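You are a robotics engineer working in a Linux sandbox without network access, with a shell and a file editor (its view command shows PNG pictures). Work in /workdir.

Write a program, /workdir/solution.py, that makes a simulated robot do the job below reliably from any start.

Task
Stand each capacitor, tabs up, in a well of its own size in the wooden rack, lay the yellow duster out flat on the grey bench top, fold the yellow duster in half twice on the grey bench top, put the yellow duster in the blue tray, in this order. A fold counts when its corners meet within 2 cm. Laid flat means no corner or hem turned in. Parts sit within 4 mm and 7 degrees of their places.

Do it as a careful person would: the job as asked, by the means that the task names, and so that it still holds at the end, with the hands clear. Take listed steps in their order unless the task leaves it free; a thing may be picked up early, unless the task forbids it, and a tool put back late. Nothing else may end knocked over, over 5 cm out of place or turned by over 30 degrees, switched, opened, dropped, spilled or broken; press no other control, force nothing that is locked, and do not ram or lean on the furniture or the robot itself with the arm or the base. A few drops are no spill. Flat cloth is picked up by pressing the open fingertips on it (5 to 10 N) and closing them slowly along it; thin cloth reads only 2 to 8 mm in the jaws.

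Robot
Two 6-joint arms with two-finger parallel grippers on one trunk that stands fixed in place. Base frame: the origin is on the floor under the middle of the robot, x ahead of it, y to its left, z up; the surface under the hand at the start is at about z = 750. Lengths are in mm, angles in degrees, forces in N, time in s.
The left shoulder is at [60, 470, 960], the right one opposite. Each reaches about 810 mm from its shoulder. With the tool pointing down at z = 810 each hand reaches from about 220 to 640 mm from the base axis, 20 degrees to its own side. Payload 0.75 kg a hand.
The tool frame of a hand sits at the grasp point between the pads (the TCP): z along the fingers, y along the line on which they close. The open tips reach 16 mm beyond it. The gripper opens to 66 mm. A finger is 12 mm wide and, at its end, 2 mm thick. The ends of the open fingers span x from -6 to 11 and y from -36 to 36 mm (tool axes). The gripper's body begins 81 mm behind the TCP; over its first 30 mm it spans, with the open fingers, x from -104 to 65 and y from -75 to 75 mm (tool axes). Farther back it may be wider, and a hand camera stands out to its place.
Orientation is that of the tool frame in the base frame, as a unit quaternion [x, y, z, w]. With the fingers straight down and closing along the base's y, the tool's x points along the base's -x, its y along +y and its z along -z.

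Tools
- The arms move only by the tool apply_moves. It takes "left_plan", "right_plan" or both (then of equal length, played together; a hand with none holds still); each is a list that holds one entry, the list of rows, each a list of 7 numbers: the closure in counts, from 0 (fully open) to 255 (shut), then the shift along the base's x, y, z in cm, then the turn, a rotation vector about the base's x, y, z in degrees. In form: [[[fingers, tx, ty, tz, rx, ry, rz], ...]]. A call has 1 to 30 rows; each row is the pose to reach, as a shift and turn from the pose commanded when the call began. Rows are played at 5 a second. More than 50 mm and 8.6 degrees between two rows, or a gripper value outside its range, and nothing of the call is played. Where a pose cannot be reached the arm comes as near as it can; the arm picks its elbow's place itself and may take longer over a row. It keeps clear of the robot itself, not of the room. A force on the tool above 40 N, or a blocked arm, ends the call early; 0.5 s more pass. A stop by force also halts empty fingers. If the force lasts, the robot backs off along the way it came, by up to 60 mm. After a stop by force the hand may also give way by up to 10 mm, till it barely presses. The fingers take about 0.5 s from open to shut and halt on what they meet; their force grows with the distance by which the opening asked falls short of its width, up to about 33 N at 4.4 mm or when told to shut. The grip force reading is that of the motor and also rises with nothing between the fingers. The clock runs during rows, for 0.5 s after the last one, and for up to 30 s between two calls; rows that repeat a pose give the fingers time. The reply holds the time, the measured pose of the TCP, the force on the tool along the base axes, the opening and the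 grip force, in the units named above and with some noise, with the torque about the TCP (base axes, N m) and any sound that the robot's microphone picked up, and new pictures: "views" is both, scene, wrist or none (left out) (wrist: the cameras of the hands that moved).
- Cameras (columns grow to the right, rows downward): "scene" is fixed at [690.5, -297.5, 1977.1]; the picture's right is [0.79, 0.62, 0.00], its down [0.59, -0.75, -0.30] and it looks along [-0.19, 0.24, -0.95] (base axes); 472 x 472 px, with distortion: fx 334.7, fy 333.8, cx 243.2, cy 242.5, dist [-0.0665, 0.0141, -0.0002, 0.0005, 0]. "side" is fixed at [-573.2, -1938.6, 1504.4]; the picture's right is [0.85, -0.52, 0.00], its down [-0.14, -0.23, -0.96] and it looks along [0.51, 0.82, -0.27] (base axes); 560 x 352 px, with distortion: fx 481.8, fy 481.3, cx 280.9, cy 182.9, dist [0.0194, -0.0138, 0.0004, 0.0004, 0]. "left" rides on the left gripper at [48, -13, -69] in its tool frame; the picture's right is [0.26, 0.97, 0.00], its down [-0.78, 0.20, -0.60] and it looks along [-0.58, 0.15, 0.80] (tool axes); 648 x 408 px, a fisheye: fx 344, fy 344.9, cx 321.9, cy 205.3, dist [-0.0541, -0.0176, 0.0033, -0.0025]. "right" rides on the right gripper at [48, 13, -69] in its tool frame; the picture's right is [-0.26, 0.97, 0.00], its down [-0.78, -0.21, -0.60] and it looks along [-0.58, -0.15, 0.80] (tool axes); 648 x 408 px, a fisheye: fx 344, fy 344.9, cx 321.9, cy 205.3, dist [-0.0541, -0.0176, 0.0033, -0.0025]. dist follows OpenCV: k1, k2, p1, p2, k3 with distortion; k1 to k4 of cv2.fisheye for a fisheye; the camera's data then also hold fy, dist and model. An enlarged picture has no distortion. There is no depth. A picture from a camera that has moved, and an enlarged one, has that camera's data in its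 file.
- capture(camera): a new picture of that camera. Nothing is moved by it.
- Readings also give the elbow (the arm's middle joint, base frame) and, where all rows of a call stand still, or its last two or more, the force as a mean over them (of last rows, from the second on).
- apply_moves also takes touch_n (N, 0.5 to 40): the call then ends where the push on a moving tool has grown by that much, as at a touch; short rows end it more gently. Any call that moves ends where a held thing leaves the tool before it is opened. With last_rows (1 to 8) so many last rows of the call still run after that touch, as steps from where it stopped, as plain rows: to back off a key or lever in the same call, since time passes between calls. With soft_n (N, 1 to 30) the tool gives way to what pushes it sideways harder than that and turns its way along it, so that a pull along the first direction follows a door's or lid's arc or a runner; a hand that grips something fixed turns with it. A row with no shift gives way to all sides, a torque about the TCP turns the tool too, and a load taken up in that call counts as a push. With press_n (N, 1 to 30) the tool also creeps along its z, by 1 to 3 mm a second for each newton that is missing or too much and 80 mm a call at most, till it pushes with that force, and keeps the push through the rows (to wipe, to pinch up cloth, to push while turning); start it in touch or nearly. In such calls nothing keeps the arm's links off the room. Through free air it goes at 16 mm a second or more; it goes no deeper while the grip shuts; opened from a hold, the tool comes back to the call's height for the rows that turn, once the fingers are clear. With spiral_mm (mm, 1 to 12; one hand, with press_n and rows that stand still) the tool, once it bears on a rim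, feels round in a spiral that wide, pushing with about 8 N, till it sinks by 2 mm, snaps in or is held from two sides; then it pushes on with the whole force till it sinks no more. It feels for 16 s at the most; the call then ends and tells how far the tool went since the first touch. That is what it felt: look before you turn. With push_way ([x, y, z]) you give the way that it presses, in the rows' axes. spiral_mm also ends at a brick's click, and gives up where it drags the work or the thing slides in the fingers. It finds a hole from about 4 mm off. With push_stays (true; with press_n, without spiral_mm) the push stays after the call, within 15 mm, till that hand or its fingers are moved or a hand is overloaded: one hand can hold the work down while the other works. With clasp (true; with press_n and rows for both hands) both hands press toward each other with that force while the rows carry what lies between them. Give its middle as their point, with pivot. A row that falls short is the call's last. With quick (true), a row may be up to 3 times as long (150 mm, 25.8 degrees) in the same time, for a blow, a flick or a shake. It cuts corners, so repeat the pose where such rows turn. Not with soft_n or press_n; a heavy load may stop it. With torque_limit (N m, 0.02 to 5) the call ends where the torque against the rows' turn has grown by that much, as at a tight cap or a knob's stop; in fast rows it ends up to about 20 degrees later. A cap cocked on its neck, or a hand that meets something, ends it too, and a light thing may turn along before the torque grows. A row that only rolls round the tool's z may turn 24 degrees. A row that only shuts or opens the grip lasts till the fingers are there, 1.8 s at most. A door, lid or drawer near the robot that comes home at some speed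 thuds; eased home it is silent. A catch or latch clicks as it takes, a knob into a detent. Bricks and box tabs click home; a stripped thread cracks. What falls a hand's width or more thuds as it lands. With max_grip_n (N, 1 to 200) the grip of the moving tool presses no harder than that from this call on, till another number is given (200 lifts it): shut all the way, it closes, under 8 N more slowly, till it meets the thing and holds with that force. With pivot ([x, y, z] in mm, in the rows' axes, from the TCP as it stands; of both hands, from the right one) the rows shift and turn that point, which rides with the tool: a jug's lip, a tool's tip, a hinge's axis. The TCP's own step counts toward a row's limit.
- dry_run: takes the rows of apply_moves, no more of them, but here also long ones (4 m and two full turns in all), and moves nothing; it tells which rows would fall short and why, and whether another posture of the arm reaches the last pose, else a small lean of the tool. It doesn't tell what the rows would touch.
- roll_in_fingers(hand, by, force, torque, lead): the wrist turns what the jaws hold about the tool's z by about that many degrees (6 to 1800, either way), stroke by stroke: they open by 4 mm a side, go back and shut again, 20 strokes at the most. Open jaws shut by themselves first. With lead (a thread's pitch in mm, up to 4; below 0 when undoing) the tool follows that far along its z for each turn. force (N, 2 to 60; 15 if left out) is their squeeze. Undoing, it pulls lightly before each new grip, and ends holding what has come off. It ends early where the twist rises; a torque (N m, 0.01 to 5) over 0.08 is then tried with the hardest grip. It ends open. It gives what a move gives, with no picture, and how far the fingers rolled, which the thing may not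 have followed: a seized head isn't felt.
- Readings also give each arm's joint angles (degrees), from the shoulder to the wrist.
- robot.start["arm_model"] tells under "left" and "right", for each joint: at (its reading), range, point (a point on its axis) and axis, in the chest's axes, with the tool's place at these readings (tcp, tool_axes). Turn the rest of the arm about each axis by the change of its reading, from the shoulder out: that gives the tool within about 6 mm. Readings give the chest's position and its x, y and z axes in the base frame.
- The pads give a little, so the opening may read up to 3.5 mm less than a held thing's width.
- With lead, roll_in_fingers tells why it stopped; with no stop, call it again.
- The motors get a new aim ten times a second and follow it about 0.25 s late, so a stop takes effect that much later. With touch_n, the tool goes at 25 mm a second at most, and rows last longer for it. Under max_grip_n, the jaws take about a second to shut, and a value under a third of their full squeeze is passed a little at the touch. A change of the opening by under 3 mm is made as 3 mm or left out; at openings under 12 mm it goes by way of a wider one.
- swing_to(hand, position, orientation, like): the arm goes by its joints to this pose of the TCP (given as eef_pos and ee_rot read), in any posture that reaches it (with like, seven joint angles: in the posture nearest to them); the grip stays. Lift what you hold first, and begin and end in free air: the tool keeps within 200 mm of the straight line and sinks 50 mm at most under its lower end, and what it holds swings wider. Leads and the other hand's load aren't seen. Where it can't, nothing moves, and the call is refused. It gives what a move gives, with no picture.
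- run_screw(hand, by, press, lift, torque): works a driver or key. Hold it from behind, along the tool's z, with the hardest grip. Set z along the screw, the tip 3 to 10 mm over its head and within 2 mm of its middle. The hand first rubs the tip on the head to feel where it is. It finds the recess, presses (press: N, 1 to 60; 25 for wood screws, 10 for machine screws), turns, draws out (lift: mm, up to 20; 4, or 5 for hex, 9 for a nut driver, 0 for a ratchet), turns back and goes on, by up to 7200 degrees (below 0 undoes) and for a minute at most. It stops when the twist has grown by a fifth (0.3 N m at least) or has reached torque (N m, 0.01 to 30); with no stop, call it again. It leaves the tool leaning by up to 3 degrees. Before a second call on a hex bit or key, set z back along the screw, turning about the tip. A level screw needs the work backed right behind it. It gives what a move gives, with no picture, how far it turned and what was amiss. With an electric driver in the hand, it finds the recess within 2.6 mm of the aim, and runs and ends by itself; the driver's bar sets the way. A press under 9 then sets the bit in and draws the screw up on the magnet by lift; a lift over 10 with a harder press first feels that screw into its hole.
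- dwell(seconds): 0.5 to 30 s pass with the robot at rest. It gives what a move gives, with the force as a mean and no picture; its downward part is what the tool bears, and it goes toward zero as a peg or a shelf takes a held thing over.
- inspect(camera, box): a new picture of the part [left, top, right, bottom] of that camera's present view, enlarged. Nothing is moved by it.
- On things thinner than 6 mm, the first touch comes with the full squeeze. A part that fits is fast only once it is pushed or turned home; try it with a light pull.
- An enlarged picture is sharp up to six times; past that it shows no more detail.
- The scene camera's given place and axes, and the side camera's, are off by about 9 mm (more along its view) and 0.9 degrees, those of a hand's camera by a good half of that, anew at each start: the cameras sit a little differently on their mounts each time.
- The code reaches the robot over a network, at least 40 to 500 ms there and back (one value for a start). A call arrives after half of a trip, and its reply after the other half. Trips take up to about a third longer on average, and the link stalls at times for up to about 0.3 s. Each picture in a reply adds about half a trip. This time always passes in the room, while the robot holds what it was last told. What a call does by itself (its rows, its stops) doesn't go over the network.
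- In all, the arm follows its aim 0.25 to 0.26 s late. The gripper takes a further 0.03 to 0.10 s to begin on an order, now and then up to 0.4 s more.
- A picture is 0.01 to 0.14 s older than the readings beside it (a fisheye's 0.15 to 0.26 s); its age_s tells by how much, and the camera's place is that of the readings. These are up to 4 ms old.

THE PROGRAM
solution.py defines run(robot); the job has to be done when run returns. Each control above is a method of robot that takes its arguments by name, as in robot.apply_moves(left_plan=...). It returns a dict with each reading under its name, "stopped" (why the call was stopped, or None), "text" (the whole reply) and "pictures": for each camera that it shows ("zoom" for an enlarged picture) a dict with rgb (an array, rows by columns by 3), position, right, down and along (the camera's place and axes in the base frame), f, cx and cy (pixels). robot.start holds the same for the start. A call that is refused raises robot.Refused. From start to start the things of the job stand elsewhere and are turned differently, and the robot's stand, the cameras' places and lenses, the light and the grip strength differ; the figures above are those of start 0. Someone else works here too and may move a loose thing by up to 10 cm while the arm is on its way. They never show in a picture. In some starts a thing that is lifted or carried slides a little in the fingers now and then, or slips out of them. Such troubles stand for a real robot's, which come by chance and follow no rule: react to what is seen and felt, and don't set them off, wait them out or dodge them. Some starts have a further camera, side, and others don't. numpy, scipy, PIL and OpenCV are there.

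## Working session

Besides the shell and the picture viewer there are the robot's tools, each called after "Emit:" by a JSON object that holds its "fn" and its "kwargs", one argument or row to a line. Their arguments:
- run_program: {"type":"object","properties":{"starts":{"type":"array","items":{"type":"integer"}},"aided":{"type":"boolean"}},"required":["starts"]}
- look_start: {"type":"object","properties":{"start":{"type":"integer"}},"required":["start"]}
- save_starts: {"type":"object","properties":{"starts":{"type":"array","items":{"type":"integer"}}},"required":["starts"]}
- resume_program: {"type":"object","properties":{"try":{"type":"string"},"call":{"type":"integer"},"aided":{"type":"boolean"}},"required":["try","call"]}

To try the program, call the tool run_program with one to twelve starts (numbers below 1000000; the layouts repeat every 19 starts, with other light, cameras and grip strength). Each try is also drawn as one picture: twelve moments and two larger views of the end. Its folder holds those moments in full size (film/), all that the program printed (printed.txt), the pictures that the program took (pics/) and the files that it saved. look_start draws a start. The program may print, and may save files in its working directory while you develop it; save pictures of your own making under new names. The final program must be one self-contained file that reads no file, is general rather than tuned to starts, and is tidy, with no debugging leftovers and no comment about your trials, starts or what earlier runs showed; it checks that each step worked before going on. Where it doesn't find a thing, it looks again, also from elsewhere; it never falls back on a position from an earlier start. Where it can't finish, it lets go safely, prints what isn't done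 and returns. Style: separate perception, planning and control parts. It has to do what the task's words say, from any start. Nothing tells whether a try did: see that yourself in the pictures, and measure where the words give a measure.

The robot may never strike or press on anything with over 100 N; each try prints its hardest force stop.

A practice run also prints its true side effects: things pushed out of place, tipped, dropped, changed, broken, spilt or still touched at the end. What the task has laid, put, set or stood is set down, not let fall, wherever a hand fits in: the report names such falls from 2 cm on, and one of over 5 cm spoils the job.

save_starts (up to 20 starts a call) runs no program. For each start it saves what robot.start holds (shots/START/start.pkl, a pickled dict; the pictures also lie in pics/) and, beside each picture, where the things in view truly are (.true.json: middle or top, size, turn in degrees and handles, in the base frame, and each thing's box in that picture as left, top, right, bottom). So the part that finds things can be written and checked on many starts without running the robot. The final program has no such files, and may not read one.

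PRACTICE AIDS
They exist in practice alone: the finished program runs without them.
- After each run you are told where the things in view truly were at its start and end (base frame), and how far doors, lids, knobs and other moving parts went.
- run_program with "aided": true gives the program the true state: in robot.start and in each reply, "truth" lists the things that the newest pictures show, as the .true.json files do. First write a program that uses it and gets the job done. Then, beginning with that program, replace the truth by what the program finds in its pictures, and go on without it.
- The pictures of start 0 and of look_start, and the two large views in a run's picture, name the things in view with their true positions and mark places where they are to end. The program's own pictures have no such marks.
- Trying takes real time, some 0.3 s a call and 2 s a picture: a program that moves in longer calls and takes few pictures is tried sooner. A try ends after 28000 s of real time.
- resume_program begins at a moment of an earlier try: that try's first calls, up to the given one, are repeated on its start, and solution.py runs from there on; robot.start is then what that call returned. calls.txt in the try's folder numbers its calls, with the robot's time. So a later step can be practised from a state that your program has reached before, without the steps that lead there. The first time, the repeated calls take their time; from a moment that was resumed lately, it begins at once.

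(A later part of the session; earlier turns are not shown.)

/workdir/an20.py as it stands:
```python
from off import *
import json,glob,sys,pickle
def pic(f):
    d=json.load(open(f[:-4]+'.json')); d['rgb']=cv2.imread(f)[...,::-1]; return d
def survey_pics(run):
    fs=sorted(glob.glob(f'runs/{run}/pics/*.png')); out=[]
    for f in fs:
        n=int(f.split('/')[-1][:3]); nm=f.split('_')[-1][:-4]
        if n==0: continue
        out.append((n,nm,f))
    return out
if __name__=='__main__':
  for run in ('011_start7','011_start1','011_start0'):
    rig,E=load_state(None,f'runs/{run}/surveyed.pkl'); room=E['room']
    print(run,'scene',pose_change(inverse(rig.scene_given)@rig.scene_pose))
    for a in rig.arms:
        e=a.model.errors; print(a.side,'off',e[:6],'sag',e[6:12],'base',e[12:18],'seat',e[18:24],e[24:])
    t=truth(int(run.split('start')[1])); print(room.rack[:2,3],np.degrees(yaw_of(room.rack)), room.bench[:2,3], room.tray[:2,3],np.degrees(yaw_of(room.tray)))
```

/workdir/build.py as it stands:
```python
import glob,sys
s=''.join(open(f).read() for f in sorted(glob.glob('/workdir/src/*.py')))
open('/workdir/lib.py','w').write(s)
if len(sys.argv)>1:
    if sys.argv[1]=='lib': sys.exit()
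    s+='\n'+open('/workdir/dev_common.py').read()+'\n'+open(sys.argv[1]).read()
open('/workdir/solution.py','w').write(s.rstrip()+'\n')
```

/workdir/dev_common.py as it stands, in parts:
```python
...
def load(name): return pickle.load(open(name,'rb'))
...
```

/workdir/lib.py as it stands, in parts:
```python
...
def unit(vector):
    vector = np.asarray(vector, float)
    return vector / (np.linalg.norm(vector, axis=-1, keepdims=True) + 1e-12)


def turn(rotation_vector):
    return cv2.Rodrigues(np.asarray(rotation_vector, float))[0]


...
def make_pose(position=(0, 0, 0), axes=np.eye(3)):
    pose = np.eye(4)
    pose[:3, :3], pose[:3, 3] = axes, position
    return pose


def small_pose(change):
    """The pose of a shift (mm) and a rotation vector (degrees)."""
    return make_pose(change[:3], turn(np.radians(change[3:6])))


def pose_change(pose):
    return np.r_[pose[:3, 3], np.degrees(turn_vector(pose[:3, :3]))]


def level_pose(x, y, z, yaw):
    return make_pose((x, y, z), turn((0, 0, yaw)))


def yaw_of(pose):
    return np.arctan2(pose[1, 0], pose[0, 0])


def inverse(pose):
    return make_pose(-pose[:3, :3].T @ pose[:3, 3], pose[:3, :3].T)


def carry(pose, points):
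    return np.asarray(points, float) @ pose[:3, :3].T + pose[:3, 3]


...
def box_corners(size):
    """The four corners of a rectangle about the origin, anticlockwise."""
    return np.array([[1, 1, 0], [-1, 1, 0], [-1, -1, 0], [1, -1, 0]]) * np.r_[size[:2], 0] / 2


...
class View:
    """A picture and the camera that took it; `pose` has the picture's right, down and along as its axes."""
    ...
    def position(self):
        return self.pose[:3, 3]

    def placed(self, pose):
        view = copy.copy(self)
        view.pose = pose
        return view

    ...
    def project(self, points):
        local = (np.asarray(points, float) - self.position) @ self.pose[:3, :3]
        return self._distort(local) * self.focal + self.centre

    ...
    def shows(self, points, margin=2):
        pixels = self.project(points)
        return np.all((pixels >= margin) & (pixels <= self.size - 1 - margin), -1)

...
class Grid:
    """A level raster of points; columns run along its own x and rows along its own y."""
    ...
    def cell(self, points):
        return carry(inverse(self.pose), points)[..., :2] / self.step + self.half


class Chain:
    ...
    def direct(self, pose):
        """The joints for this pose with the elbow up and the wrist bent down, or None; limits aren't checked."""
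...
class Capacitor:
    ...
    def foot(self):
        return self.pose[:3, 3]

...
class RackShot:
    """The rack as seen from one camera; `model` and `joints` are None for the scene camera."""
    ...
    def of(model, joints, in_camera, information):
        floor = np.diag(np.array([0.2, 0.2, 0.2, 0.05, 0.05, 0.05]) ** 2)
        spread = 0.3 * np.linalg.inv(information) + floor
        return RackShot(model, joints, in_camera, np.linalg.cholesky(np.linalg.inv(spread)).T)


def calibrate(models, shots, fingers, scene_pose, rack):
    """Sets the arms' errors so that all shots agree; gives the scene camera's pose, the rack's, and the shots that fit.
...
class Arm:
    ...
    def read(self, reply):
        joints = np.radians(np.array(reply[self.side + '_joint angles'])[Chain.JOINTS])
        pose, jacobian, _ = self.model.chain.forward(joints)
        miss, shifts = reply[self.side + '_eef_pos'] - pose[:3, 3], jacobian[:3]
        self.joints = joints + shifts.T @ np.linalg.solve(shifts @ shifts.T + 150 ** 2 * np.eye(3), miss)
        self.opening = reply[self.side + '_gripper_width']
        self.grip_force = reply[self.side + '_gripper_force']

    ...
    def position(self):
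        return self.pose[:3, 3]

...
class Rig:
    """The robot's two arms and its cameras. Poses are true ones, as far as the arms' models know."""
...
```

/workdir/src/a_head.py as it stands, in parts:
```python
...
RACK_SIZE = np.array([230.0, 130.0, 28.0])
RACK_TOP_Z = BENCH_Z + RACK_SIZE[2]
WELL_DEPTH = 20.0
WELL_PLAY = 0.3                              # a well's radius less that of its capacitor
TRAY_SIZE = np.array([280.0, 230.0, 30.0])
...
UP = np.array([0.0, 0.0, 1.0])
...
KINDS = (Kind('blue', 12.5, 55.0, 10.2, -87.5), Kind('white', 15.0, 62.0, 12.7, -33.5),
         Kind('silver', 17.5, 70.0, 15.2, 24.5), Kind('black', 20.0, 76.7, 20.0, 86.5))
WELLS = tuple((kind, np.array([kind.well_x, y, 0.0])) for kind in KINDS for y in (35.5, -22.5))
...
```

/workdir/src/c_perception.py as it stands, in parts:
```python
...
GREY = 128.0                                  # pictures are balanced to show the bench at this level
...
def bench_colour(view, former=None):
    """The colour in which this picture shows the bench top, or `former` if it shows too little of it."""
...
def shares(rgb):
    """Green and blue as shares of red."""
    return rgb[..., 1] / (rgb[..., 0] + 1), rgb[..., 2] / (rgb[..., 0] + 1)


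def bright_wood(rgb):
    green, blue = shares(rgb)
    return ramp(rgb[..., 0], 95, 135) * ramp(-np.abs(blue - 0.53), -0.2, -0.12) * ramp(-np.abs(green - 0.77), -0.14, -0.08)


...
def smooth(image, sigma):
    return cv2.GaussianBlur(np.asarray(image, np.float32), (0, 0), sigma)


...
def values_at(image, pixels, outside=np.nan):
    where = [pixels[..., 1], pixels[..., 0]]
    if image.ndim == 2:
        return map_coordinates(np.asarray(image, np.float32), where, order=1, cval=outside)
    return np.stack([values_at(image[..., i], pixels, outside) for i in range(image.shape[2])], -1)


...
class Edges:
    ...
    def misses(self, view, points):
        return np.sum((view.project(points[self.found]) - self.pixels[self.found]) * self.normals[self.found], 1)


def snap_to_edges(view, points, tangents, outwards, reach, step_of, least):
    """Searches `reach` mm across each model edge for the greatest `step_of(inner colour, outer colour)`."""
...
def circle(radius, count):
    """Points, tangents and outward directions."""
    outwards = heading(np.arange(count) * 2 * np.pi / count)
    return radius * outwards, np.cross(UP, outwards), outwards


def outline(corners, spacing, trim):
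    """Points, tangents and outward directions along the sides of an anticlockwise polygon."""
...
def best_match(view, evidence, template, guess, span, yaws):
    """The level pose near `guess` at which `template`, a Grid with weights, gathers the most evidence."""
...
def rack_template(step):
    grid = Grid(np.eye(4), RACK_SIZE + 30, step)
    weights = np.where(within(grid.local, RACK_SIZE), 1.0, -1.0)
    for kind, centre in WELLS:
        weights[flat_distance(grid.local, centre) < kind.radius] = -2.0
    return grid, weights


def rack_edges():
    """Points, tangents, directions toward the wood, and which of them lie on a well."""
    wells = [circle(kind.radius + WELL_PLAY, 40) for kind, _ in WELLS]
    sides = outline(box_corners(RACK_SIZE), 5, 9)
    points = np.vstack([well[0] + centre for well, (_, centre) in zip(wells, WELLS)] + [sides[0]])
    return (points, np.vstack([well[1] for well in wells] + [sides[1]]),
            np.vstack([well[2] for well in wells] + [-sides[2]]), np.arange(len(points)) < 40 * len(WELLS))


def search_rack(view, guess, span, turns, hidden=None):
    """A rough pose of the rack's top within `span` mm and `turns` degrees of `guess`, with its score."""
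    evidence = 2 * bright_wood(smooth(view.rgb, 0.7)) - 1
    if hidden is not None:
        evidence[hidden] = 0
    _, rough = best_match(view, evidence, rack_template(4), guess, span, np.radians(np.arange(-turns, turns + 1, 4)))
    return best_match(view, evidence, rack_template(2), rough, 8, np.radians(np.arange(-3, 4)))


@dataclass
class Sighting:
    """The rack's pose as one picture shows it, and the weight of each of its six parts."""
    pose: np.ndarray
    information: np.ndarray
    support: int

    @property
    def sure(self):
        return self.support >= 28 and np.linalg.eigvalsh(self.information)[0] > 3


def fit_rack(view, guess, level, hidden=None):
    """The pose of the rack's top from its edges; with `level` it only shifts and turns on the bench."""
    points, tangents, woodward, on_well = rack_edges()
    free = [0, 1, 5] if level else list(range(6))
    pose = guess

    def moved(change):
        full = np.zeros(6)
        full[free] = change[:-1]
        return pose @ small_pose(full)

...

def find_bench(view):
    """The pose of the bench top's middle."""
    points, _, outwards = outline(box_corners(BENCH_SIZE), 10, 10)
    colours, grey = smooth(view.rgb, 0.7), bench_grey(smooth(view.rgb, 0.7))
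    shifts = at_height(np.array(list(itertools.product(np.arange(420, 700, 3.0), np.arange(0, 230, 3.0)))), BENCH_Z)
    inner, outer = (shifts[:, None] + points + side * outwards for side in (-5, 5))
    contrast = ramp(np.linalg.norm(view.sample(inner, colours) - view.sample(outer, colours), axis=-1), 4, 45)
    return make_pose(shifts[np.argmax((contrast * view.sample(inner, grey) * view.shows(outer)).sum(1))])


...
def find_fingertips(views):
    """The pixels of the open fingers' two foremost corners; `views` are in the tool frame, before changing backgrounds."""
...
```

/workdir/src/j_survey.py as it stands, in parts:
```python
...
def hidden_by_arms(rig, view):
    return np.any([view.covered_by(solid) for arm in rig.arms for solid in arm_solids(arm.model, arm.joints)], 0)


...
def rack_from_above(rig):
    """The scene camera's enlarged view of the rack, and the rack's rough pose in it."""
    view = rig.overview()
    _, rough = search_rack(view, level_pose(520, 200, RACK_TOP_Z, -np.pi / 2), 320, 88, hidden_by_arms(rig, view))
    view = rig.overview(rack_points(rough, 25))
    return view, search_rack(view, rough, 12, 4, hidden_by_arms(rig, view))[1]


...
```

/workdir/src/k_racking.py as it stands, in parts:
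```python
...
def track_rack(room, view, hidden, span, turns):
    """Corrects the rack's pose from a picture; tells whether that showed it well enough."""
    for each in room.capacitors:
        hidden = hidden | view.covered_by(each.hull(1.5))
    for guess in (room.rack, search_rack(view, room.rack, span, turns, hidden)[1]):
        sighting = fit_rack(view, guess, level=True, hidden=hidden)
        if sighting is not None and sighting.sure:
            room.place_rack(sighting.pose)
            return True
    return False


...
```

View /workdir/v/b.png

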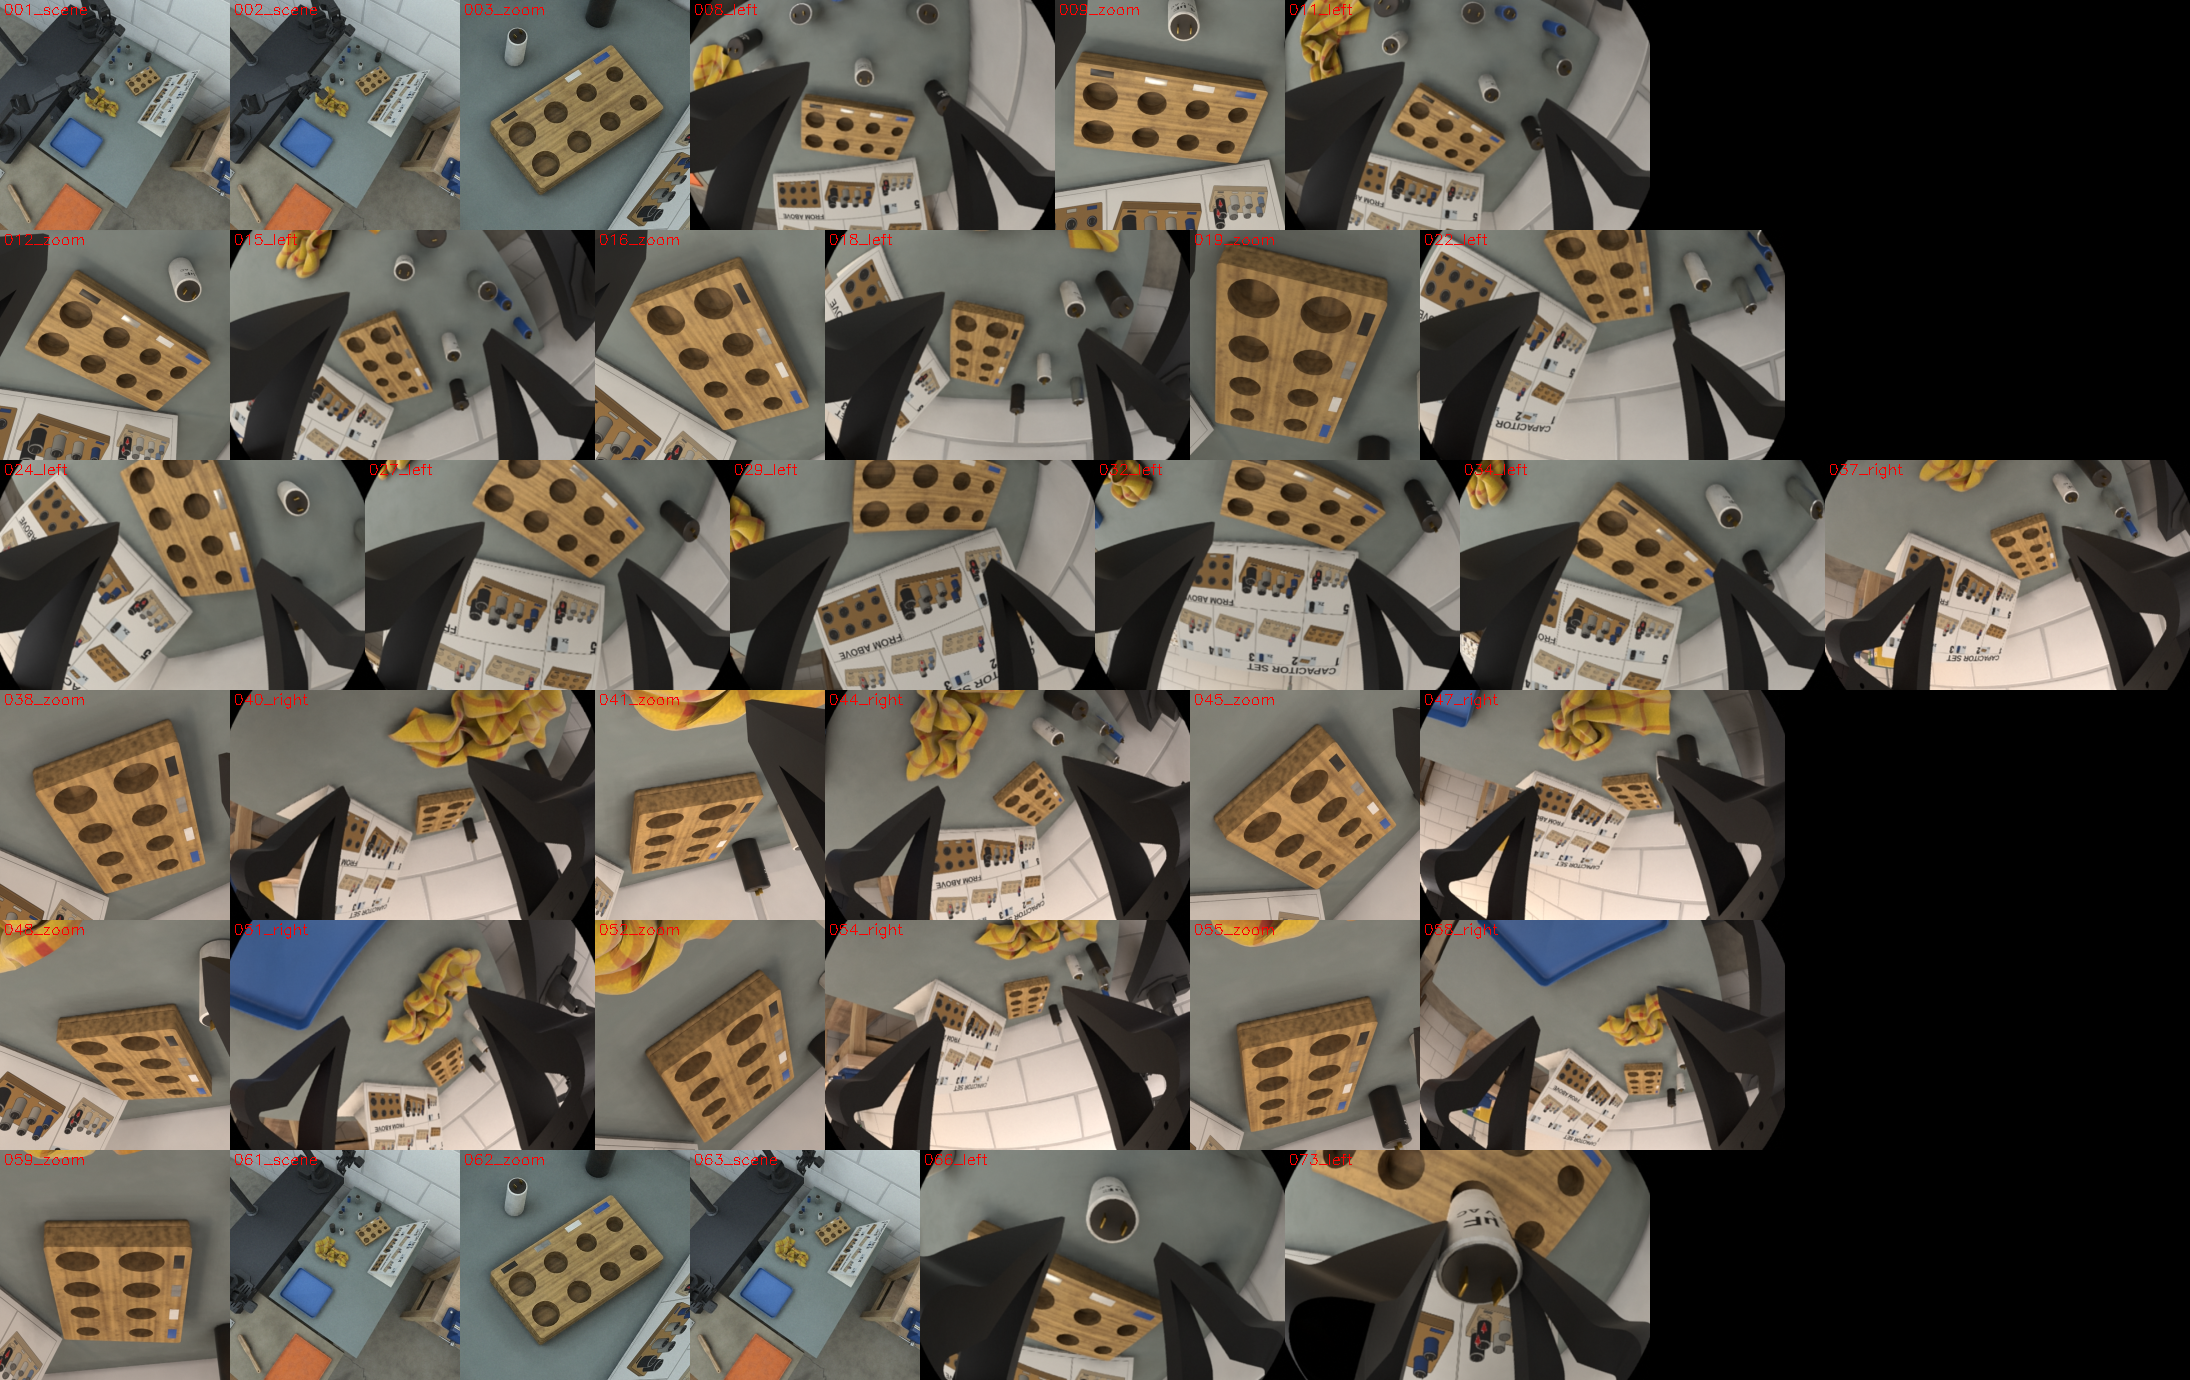

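```bash
cd /workdir && python3 - <<'E'
p='src/c_perception.py'; s=open(p).read()
old=s[s.index("def rack_edges():"):s.index("def find_bench(")]
new='''def rack_edges():
    """Points, tangents and directions toward the wood, and what each lies on: a well, a label, the top or the foot."""
    parts = [(*circle(kind.radius + WELL_PLAY, 40), centre, 'well') for kind, centre in WELLS]
    parts += [(*outline(box_corners(LABEL_SIZE), 2.4, 1.7), (kind.well_x, LABEL_Y, 0), 'label') for kind in KINDS]
    points, tangents, outwards = outline(box_corners(RACK_SIZE), 5, 9)
    parts += [(points, tangents, -outwards, -drop * UP, name) for drop, name in ((0, 'top'), (RACK_SIZE[2] - 1, 'foot'))]
    return (np.vstack([part[0] + part[3] for part in parts]), np.vstack([part[1] for part in parts]),
            np.vstack([part[2] for part in parts]), np.concatenate([[part[4]] * len(part[0]) for part in parts]))


def wood_evidence(view, hidden):
    evidence = 2 * bright_wood(smooth(view.rgb, 0.7)) - 1
    return evidence if hidden is None else evidence * ~hidden


def search_rack(view, guess, span, turns, hidden=None):
    """A rough pose of the rack's top within `span` mm and `turns` degrees of `guess`."""
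    evidence = wood_evidence(view, hidden)
    _, rough = best_match(view, evidence, rack_template(4), guess, span, np.radians(np.arange(-turns, turns + 1, 4)))
    return best_match(view, evidence, rack_template(2), rough, 8, np.radians(np.arange(-3, 4)))[1]


def aim_at_rack(view, rack, hidden=None):
    """Where a rack of known pose seems to be to a camera that may be turned by some degrees."""
    sight = rack[:3, 3] - view.position
    distance, across = np.linalg.norm(sight), unit(np.cross(rack[:3, 1], sight))
    screen = make_pose(rack[:3, 3], np.array([across, np.cross(unit(sight), across), unit(sight)]).T)
    grid, (plan, weights) = Grid(np.eye(4), (270, 270), 1.5), rack_template(1)
    rays = carry(screen, grid.local) - view.position
    top = view.position + rays * ((rack[2, 3] - view.position[2]) / np.minimum(rays[..., 2:], -1))
    cells = plan.cell(carry(inverse(rack), top)).astype(np.float32)
    template = cv2.remap(weights.astype(np.float32), cells[..., 0], cells[..., 1], cv2.INTER_LINEAR)
    _, found = best_match(view, wood_evidence(view, hidden), (grid, template), screen, 0.14 * distance + 15, np.radians(np.arange(-8, 9, 2)))
    swing = turn(np.cross(unit(sight), unit(found[:3, 3] - view.position))) @ found[:3, :3] @ screen[:3, :3].T
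    return make_pose(view.position + swing @ sight, swing @ rack[:3, :3])


@dataclass
class Sighting:
    """The rack's pose as one picture shows it, the weight of each of its free parts, and how many edge points agree."""
    pose: np.ndarray
    information: np.ndarray
    support: int
    share: float

    @property
    def sure(self):
        return self.support >= 40 and self.share > 0.55 and np.linalg.eigvalsh(self.information)[0] > 3


def fit_rack(view, guess, level, hidden=None):
    """The pose of the rack's top from its edges, or None; with `level` it only shifts and turns on the bench."""
    points, tangents, woodward, parts = rack_edges()
    free = [0, 1, 5] if level else list(range(6))
    pose = guess

    def moved(change):
        full = np.zeros(6)
        full[free] = change[:-1]
        return pose @ small_pose(full)

    def toward_wood(before, after):
        return np.where((parts == 'well')[:, None], (after - before)[..., 0], ((after - before) @ (1.0, 0.0, -1.0)))

    for reach in (8, 5, 3.5, 2.2, 1.4):
        world, inwards = carry(pose, points), woodward @ pose[:3, :3].T
        facing = np.sum(inwards * (world - view.position), 1) > 0
        shown = view.shows(world, 6) & np.select([parts == 'top', parts == 'foot'], [~facing, facing & level], True)
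        if hidden is not None:
            shown &= values_at(hidden, view.project(world), 1) < 0.1
        edges = snap_to_edges(view, world, tangents @ pose[:3, :3].T, inwards, reach, toward_wood, 15)
        edges.found &= shown & (shares(edges.after)[1] < 0.78) & ((shares(edges.before)[1] < 0.8) | (parts != 'well'))
        if edges.found.sum() < 30:
            return None
        trust = np.where(parts == 'foot', 0.4, 1.0)[edges.found]
        fit = least_squares(lambda x: np.r_[trust * (edges.misses(view, carry(moved(x), points)) + x[-1]), 3 * x[-1], 0.01 * x],
                            np.zeros(len(free) + 1), loss='cauchy', f_scale=max(0.3, reach / 6))
        pose = moved(fit.x)
    support = int(np.sum(np.abs(fit.fun[:edges.found.sum()]) < 0.7))
    return Sighting(pose, np.linalg.inv(np.linalg.inv(fit.jac.T @ fit.jac)[:-1, :-1]), support, support / shown.sum())


'''
s=s.replace(old,new); open(p,'w').write(s)
p='src/a_head.py'; s=open(p).read()
s=s.replace("WELL_DEPTH = 20.0\n","LABEL_SIZE, LABEL_Y = (26.0, 9.0), -55.6     # the coloured mark before each pair of wells\nWELL_DEPTH = 20.0\n"); open(p,'w').write(s)
p='src/j_survey.py'; s=open(p).read()
s=s.replace("_, rough = search_rack(view, level","rough = search_rack(view, level").replace("hidden_by_arms(rig, view))[1]","hidden_by_arms(rig, view))")
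open(p,'w').write(s)
p='src/k_racking.py'; s=open(p).read()
s=s.replace("turns, hidden)[1])","turns, hidden))")
open(p,'w').write(s)
E
python3 build.py lib; cat > an21.py <<'E'
from an20 import *
import time
def shots_of(run,verbose=True):
    st=pickle.load(open(f'shots/{run.split("start")[1]}/start.pkl','rb'))
    rig=Rig(type('R',(),{'start':st})())
    P=survey_pics(run); 
    def V(f,col):
        v=View(pic(f)); v.rgb*=GREY/bench_colour(v,col); return v
    sc=V(P[1][2],rig.scene_colour); z=V(P[2][2],rig.scene_colour)
    rack=search_rack(sc,level_pose(520, 200, RACK_TOP_Z, -np.pi / 2), 320, 88); rack=search_rack(z,rack,12,4)
    s=fit_rack(z,rack,False); print(run,rack[:2,3],s.support,s.share)
    shots=[RackShot.of(None,None,inverse(rig.scene_pose)@s.pose,s.information)]; views={'left':[],'right':[]}
    i=3
    while P[i][1]!='scene':
        arm=getattr(rig,P[i][1]); v=V(P[i][2],arm.bench_colour); cam=v.pose; i+=1; views[arm.side].append(v.placed(arm.model.mount))
        q=arm.model.chain.direct(v.pose@inverse(arm.model.mount))
        t=time.time(); rough=aim_at_rack(v,rack); t=time.time()-t
        if P[i][1]=='zoom': v=V(P[i][2],arm.bench_colour); i+=1
        s=fit_rack(v,rough,False)
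        if verbose: print(arm.side,P[i-1][0],round(t,2),s and (s.support,round(s.share,2),pose_change(inverse(rough)@s.pose),pose_change(inverse(cam)@rack@inverse(s.pose)@cam)))
        if s and s.share>0.6: shots.append(RackShot.of(arm.model,q,inverse(cam)@s.pose,s.information))
    fingers=[(views[a.side][0],find_fingertips(views[a.side])) for a in rig.arms]
    return rig,shots,fingers,rack
if __name__=='__main__':
  for run in sys.argv[1:]:
    rig,shots,fingers,rack=shots_of(run)
    t=time.time(); scene,rack,tr=calibrate([a.model for a in rig.arms],shots,fingers,rig.scene_given,rack); print(time.time()-t,tr.astype(int))
    print('scene',pose_change(inverse(rig.scene_given)@scene),rack[:2,3],np.degrees(yaw_of(rack)))
    for a in rig.arms:
        e=a.model.errors; print(a.side,'off',e[:6],'sag',e[6:12],'base',e[12:18],'seat',e[18:24],e[24:])
E
python3 an21.py 011_start7 011_start4
```

```text
011_start7 [ 564.12  332.93] 450 0.9183673469387755
left 9 0.08 (476, np.float64(0.93), array([-2.48, -6.16,  8.09, -0.56, -4.64, -4.67]), array([-49.35, -10.9 ,   7.06,  -0.42,   3.55,   0.94]))
left 12 0.09 (486, np.float64(0.99), array([-2.04,  0.66,  0.09, -0.2 , -5.87, -2.95]), array([-41.21, -27.94,  -1.29,  -2.29,   2.91,   0.25]))
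left 16 0.1 (483, np.float64(0.99), array([-8.77,  3.36, -9.73, -0.69, -5.31, -2.56]), array([-21.45, -41.64, -10.57,  -3.11,   1.1 ,  -0.93]))
left 19 0.09 (116, np.float64(0.23), array([21.15, -2.32, 16.71,  1.61,  2.32,  0.72]), array([-11.87,  15.59,  25.8 ,  -0.41,   0.78,  -2.41]))
left 22 0.08 (468, np.float64(0.93), array([ -9.3 ,   5.98, -21.1 ,   1.01,  -7.98,  -2.29]), array([-18.06, -24.36, -32.02,  -3.25,   0.11,  -1.77]))
left 24 0.08 (433, np.float64(0.96), array([-0.77, -3.9 ,  5.79,  0.53, -9.68, -4.04]), array([-21.42, -45.15,  -6.69,  -1.43,   1.38,   1.3 ]))
left 27 0.08 (445, np.float64(0.92), array([ -1.71,  -1.07,   1.65,   0.53, -10.38,  -3.22]), array([-44.9 , -27.9 ,  -5.07,  -2.15,   2.78,   0.75]))
left 29 0.08 (407, np.float64(0.99), array([ -1.65,   3.04,  -7.96,   0.35, -10.06,  -4.52]), array([-52.29,   2.08,  -3.38,  -1.81,   2.59,   0.97]))
left 32 0.08 (481, np.float64(0.99), array([ 1.1 , -1.07,  1.71,  0.48, -7.21, -7.83]), array([-50.21, -15.54,  -0.12,  -0.91,   0.66,   1.4 ]))
left 34 0.09 (472, np.float64(0.96), array([-1.03,  6.1 , -4.94, -0.15, -6.96, -6.9 ]), array([-40.14, -26.27,  -9.68,  -2.14,   1.09,   0.91]))
right 38 0.1 (129, np.float64(0.24), array([10.74, -1.82,  8.17, -0.77,  3.04,  1.03]), array([16.59, 18.79, 15.35,  1.24, -1.89,  3.42]))
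right 41 0.1 (196, np.float64(0.4), array([20.98,  3.29,  8.02, -0.95,  1.34,  0.26]), array([ 6.43, 12.71, 20.96, -1.07, -1.44,  3.86]))
right 45 0.09 (138, np.float64(0.26), array([12.77, -1.33,  6.76, -0.33,  3.21,  0.97]), array([23.69, 16.2 , 12.91,  0.65, -2.43,  3.81]))
right 48 0.09 (173, np.float64(0.35), array([13.5 , -2.05,  5.86, -0.79,  1.89,  2.66]), array([30.18, 16.65, 13.21,  1.53, -4.69,  3.25]))
right 52 0.1 (174, np.float64(0.36), array([ 21.82,   2.12,   8.98,   0.78,   2.1 ,   0.75]), array([17.45, 19.25, 18.06, -0.73, -1.25,  3.71]))
right 55 0.09 (170, np.float64(0.35), array([20.8 ,  1.81,  9.55, -0.5 ,  1.78,  0.36]), array([ 7.96, 13.74, 24.92, -0.78, -1.96,  3.8 ]))
right 59 0.1 (165, np.float64(0.31), array([15.33, -0.33,  7.14, -1.01,  1.95,  0.93]), array([15.9 , 27.25,  8.09,  0.63, -1.9 ,  4.  ]))
0.7544858455657959 [ 1  1  1  1  1  1  1  1  1  1]
scene [  1.25  -3.71 -20.48   0.57   1.61  -0.19] [ 585.46  378.86] -111.38006640050699
left off [ 0.8   0.43 -0.59 -2.92 -0.11  2.6 ] sag [-0.   -0.02  0.02  0.01 -0.09  0.  ] base [-0.02 -0.05 -0.97  0.23 -0.15 -0.  ] seat [-8.53 -2.43 11.4   0.03  0.37 -0.16] [ 1.76 -0.09  0.26]
right off [-0. -0.  0.  0. -0. -0.] sag [ 0.  0. -0. -0.  0.  0.] base [-0.  0. -0. -0. -0.  0.] seat [-2.25  3.13 -1.25 -0.03  0.08 -0.05] [ 0. -0. -0.]
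011_start4 [ 612.14  424.03] 441 0.9
left 9 0.08 (485, np.float64(0.95), array([ 0.53, -7.02,  7.39,  2.51, -2.33, -1.3 ]), array([-26.94,   9.65,   6.49,  -0.22,  -0.91,  -3.12]))
left 12 0.08 (486, np.float64(0.95), array([ 0.77, -5.56,  5.85,  2.67, -2.37, -1.22]), array([-27.64,   8.47,   4.41,   0.12,  -1.06,  -2.99]))
left 16 0.08 (477, np.float64(0.97), array([-1.84,  0.1 , -0.12,  3.64, -1.82, -1.57]), array([-31.03,  -0.69,  -4.49,   1.93,  -0.27,  -2.51]))
left 19 0.09 (435, np.float64(0.82), array([-7.41,  0.18, -7.17,  4.85, -1.04, -1.44]), array([-27.54, -10.94, -12.52,   2.4 ,   1.46,  -1.13]))
left 22 0.08 (437, np.float64(0.93), array([-3.38,  0.57, -3.85,  4.87, -2.55, -2.49]), array([-29.75,  -2.25,  -5.51,   2.11,   1.06,  -2.14]))
left 24 0.07 (371, np.float64(0.95), array([ 1.28, -3.11,  1.78,  5.37, -2.53, -1.82]), array([-28.54, -11.23,   0.16,   0.65,   0.73,  -3.58]))
left 27 0.07 (386, np.float64(0.93), array([ 0.22, -2.79,  1.3 ,  4.33, -3.39, -0.08]), array([-25.  ,   7.97,   6.27,  -0.19,  -0.76,  -3.12]))
left 29 0.07 (366, np.float64(0.95), array([ 0.65, -3.93,  3.54,  3.22, -3.38, -1.46]), array([-17.73,  13.27,  11.64,  -0.66,   0.05,  -3.4 ]))
left 32 0.07 (412, np.float64(0.98), array([  0.24, -11.11,   7.6 ,   2.79,  -2.62,  -2.29]), array([-22.2 ,   4.62,  16.42,  -1.52,   1.6 ,  -3.32]))
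left 34 0.07 (469, np.float64(0.91), array([ 0.95, -6.02,  5.37,  4.21, -3.69, -1.56]), array([-28.49,   4.1 ,   7.64,   0.05,   0.43,  -3.68]))
right 38 0.09 (466, np.float64(0.87), array([ 1.95,  0.08,  2.2 ,  1.71, -0.62, -2.15]), array([-21.11,  -1.41,   5.01,   0.25,  -0.95,  -1.19]))
right 41 0.09 (382, np.float64(0.94), array([-2.19, -1.91,  1.11,  0.88, -0.56, -1.68]), array([-22.11,  -5.85,   2.07,   2.15,  -3.46,  -0.04]))
right 45 0.1 (460, np.float64(0.93), array([ 2.13,  0.3 ,  0.99,  1.18, -1.21, -2.33]), array([-22.1 ,   3.52,   5.91,  -0.01,  -2.59,  -1.42]))
right 48 0.1 (483, np.float64(0.99), array([ 4.89, -3.04,  2.76,  1.55, -0.58, -1.93]), array([-23.45,  -4.04,   9.41,  -2.1 ,  -1.62,  -0.99]))
right 52 0.11 (233, np.float64(0.99), array([-0.64,  0.23,  0.92,  1.81, -0.7 , -1.37]), array([-22.99,   3.75,   3.42,   1.37,  -4.76,  -0.22]))
right 55 0.14 (441, np.float64(0.9), array([-0.01,  0.17,  1.83,  1.17, -0.52, -1.78]), array([-22.88,  -4.69,   2.67,   1.88,  -2.81,  -0.49]))
right 59 0.12 (454, np.float64(0.85), array([-1.85,  0.  ,  1.26,  0.99, -0.45, -2.06]), array([-27.08,  -7.65,   6.66,   0.28,  -3.58,  -1.18]))
1.3293077945709229 [ 1  1  1  1  1  1  1  1  1  1  1  1  1  1  1  1  1  1]
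scene [-1.35 -3.48 -4.29  0.67  0.57  0.18] [ 596.4   440.62] -109.47213677856314
left off [-0.74  0.4  -0.15  2.38 -0.77  0.25] sag [-0.   -0.02  0.02 -0.07 -0.11  0.  ] base [ 0.05 -1.1  -0.09 -0.23 -0.25 -0.  ] seat [ 0.48 -4.54  0.54 -0.12  0.39 -0.17] [ 1.2   0.66  0.1 ]
right off [ 0.94 -0.43  0.19 -3.8  -0.2   4.01] sag [-0.    0.01  0.01 -0.07  0.06  0.  ] base [ 0.02  1.12 -0.31 -0.22  0.08  0.  ] seat [-3.69 -2.57  7.61 -0.36 -0.28 -0.35] [ 0.36  0.23  0.64]
```

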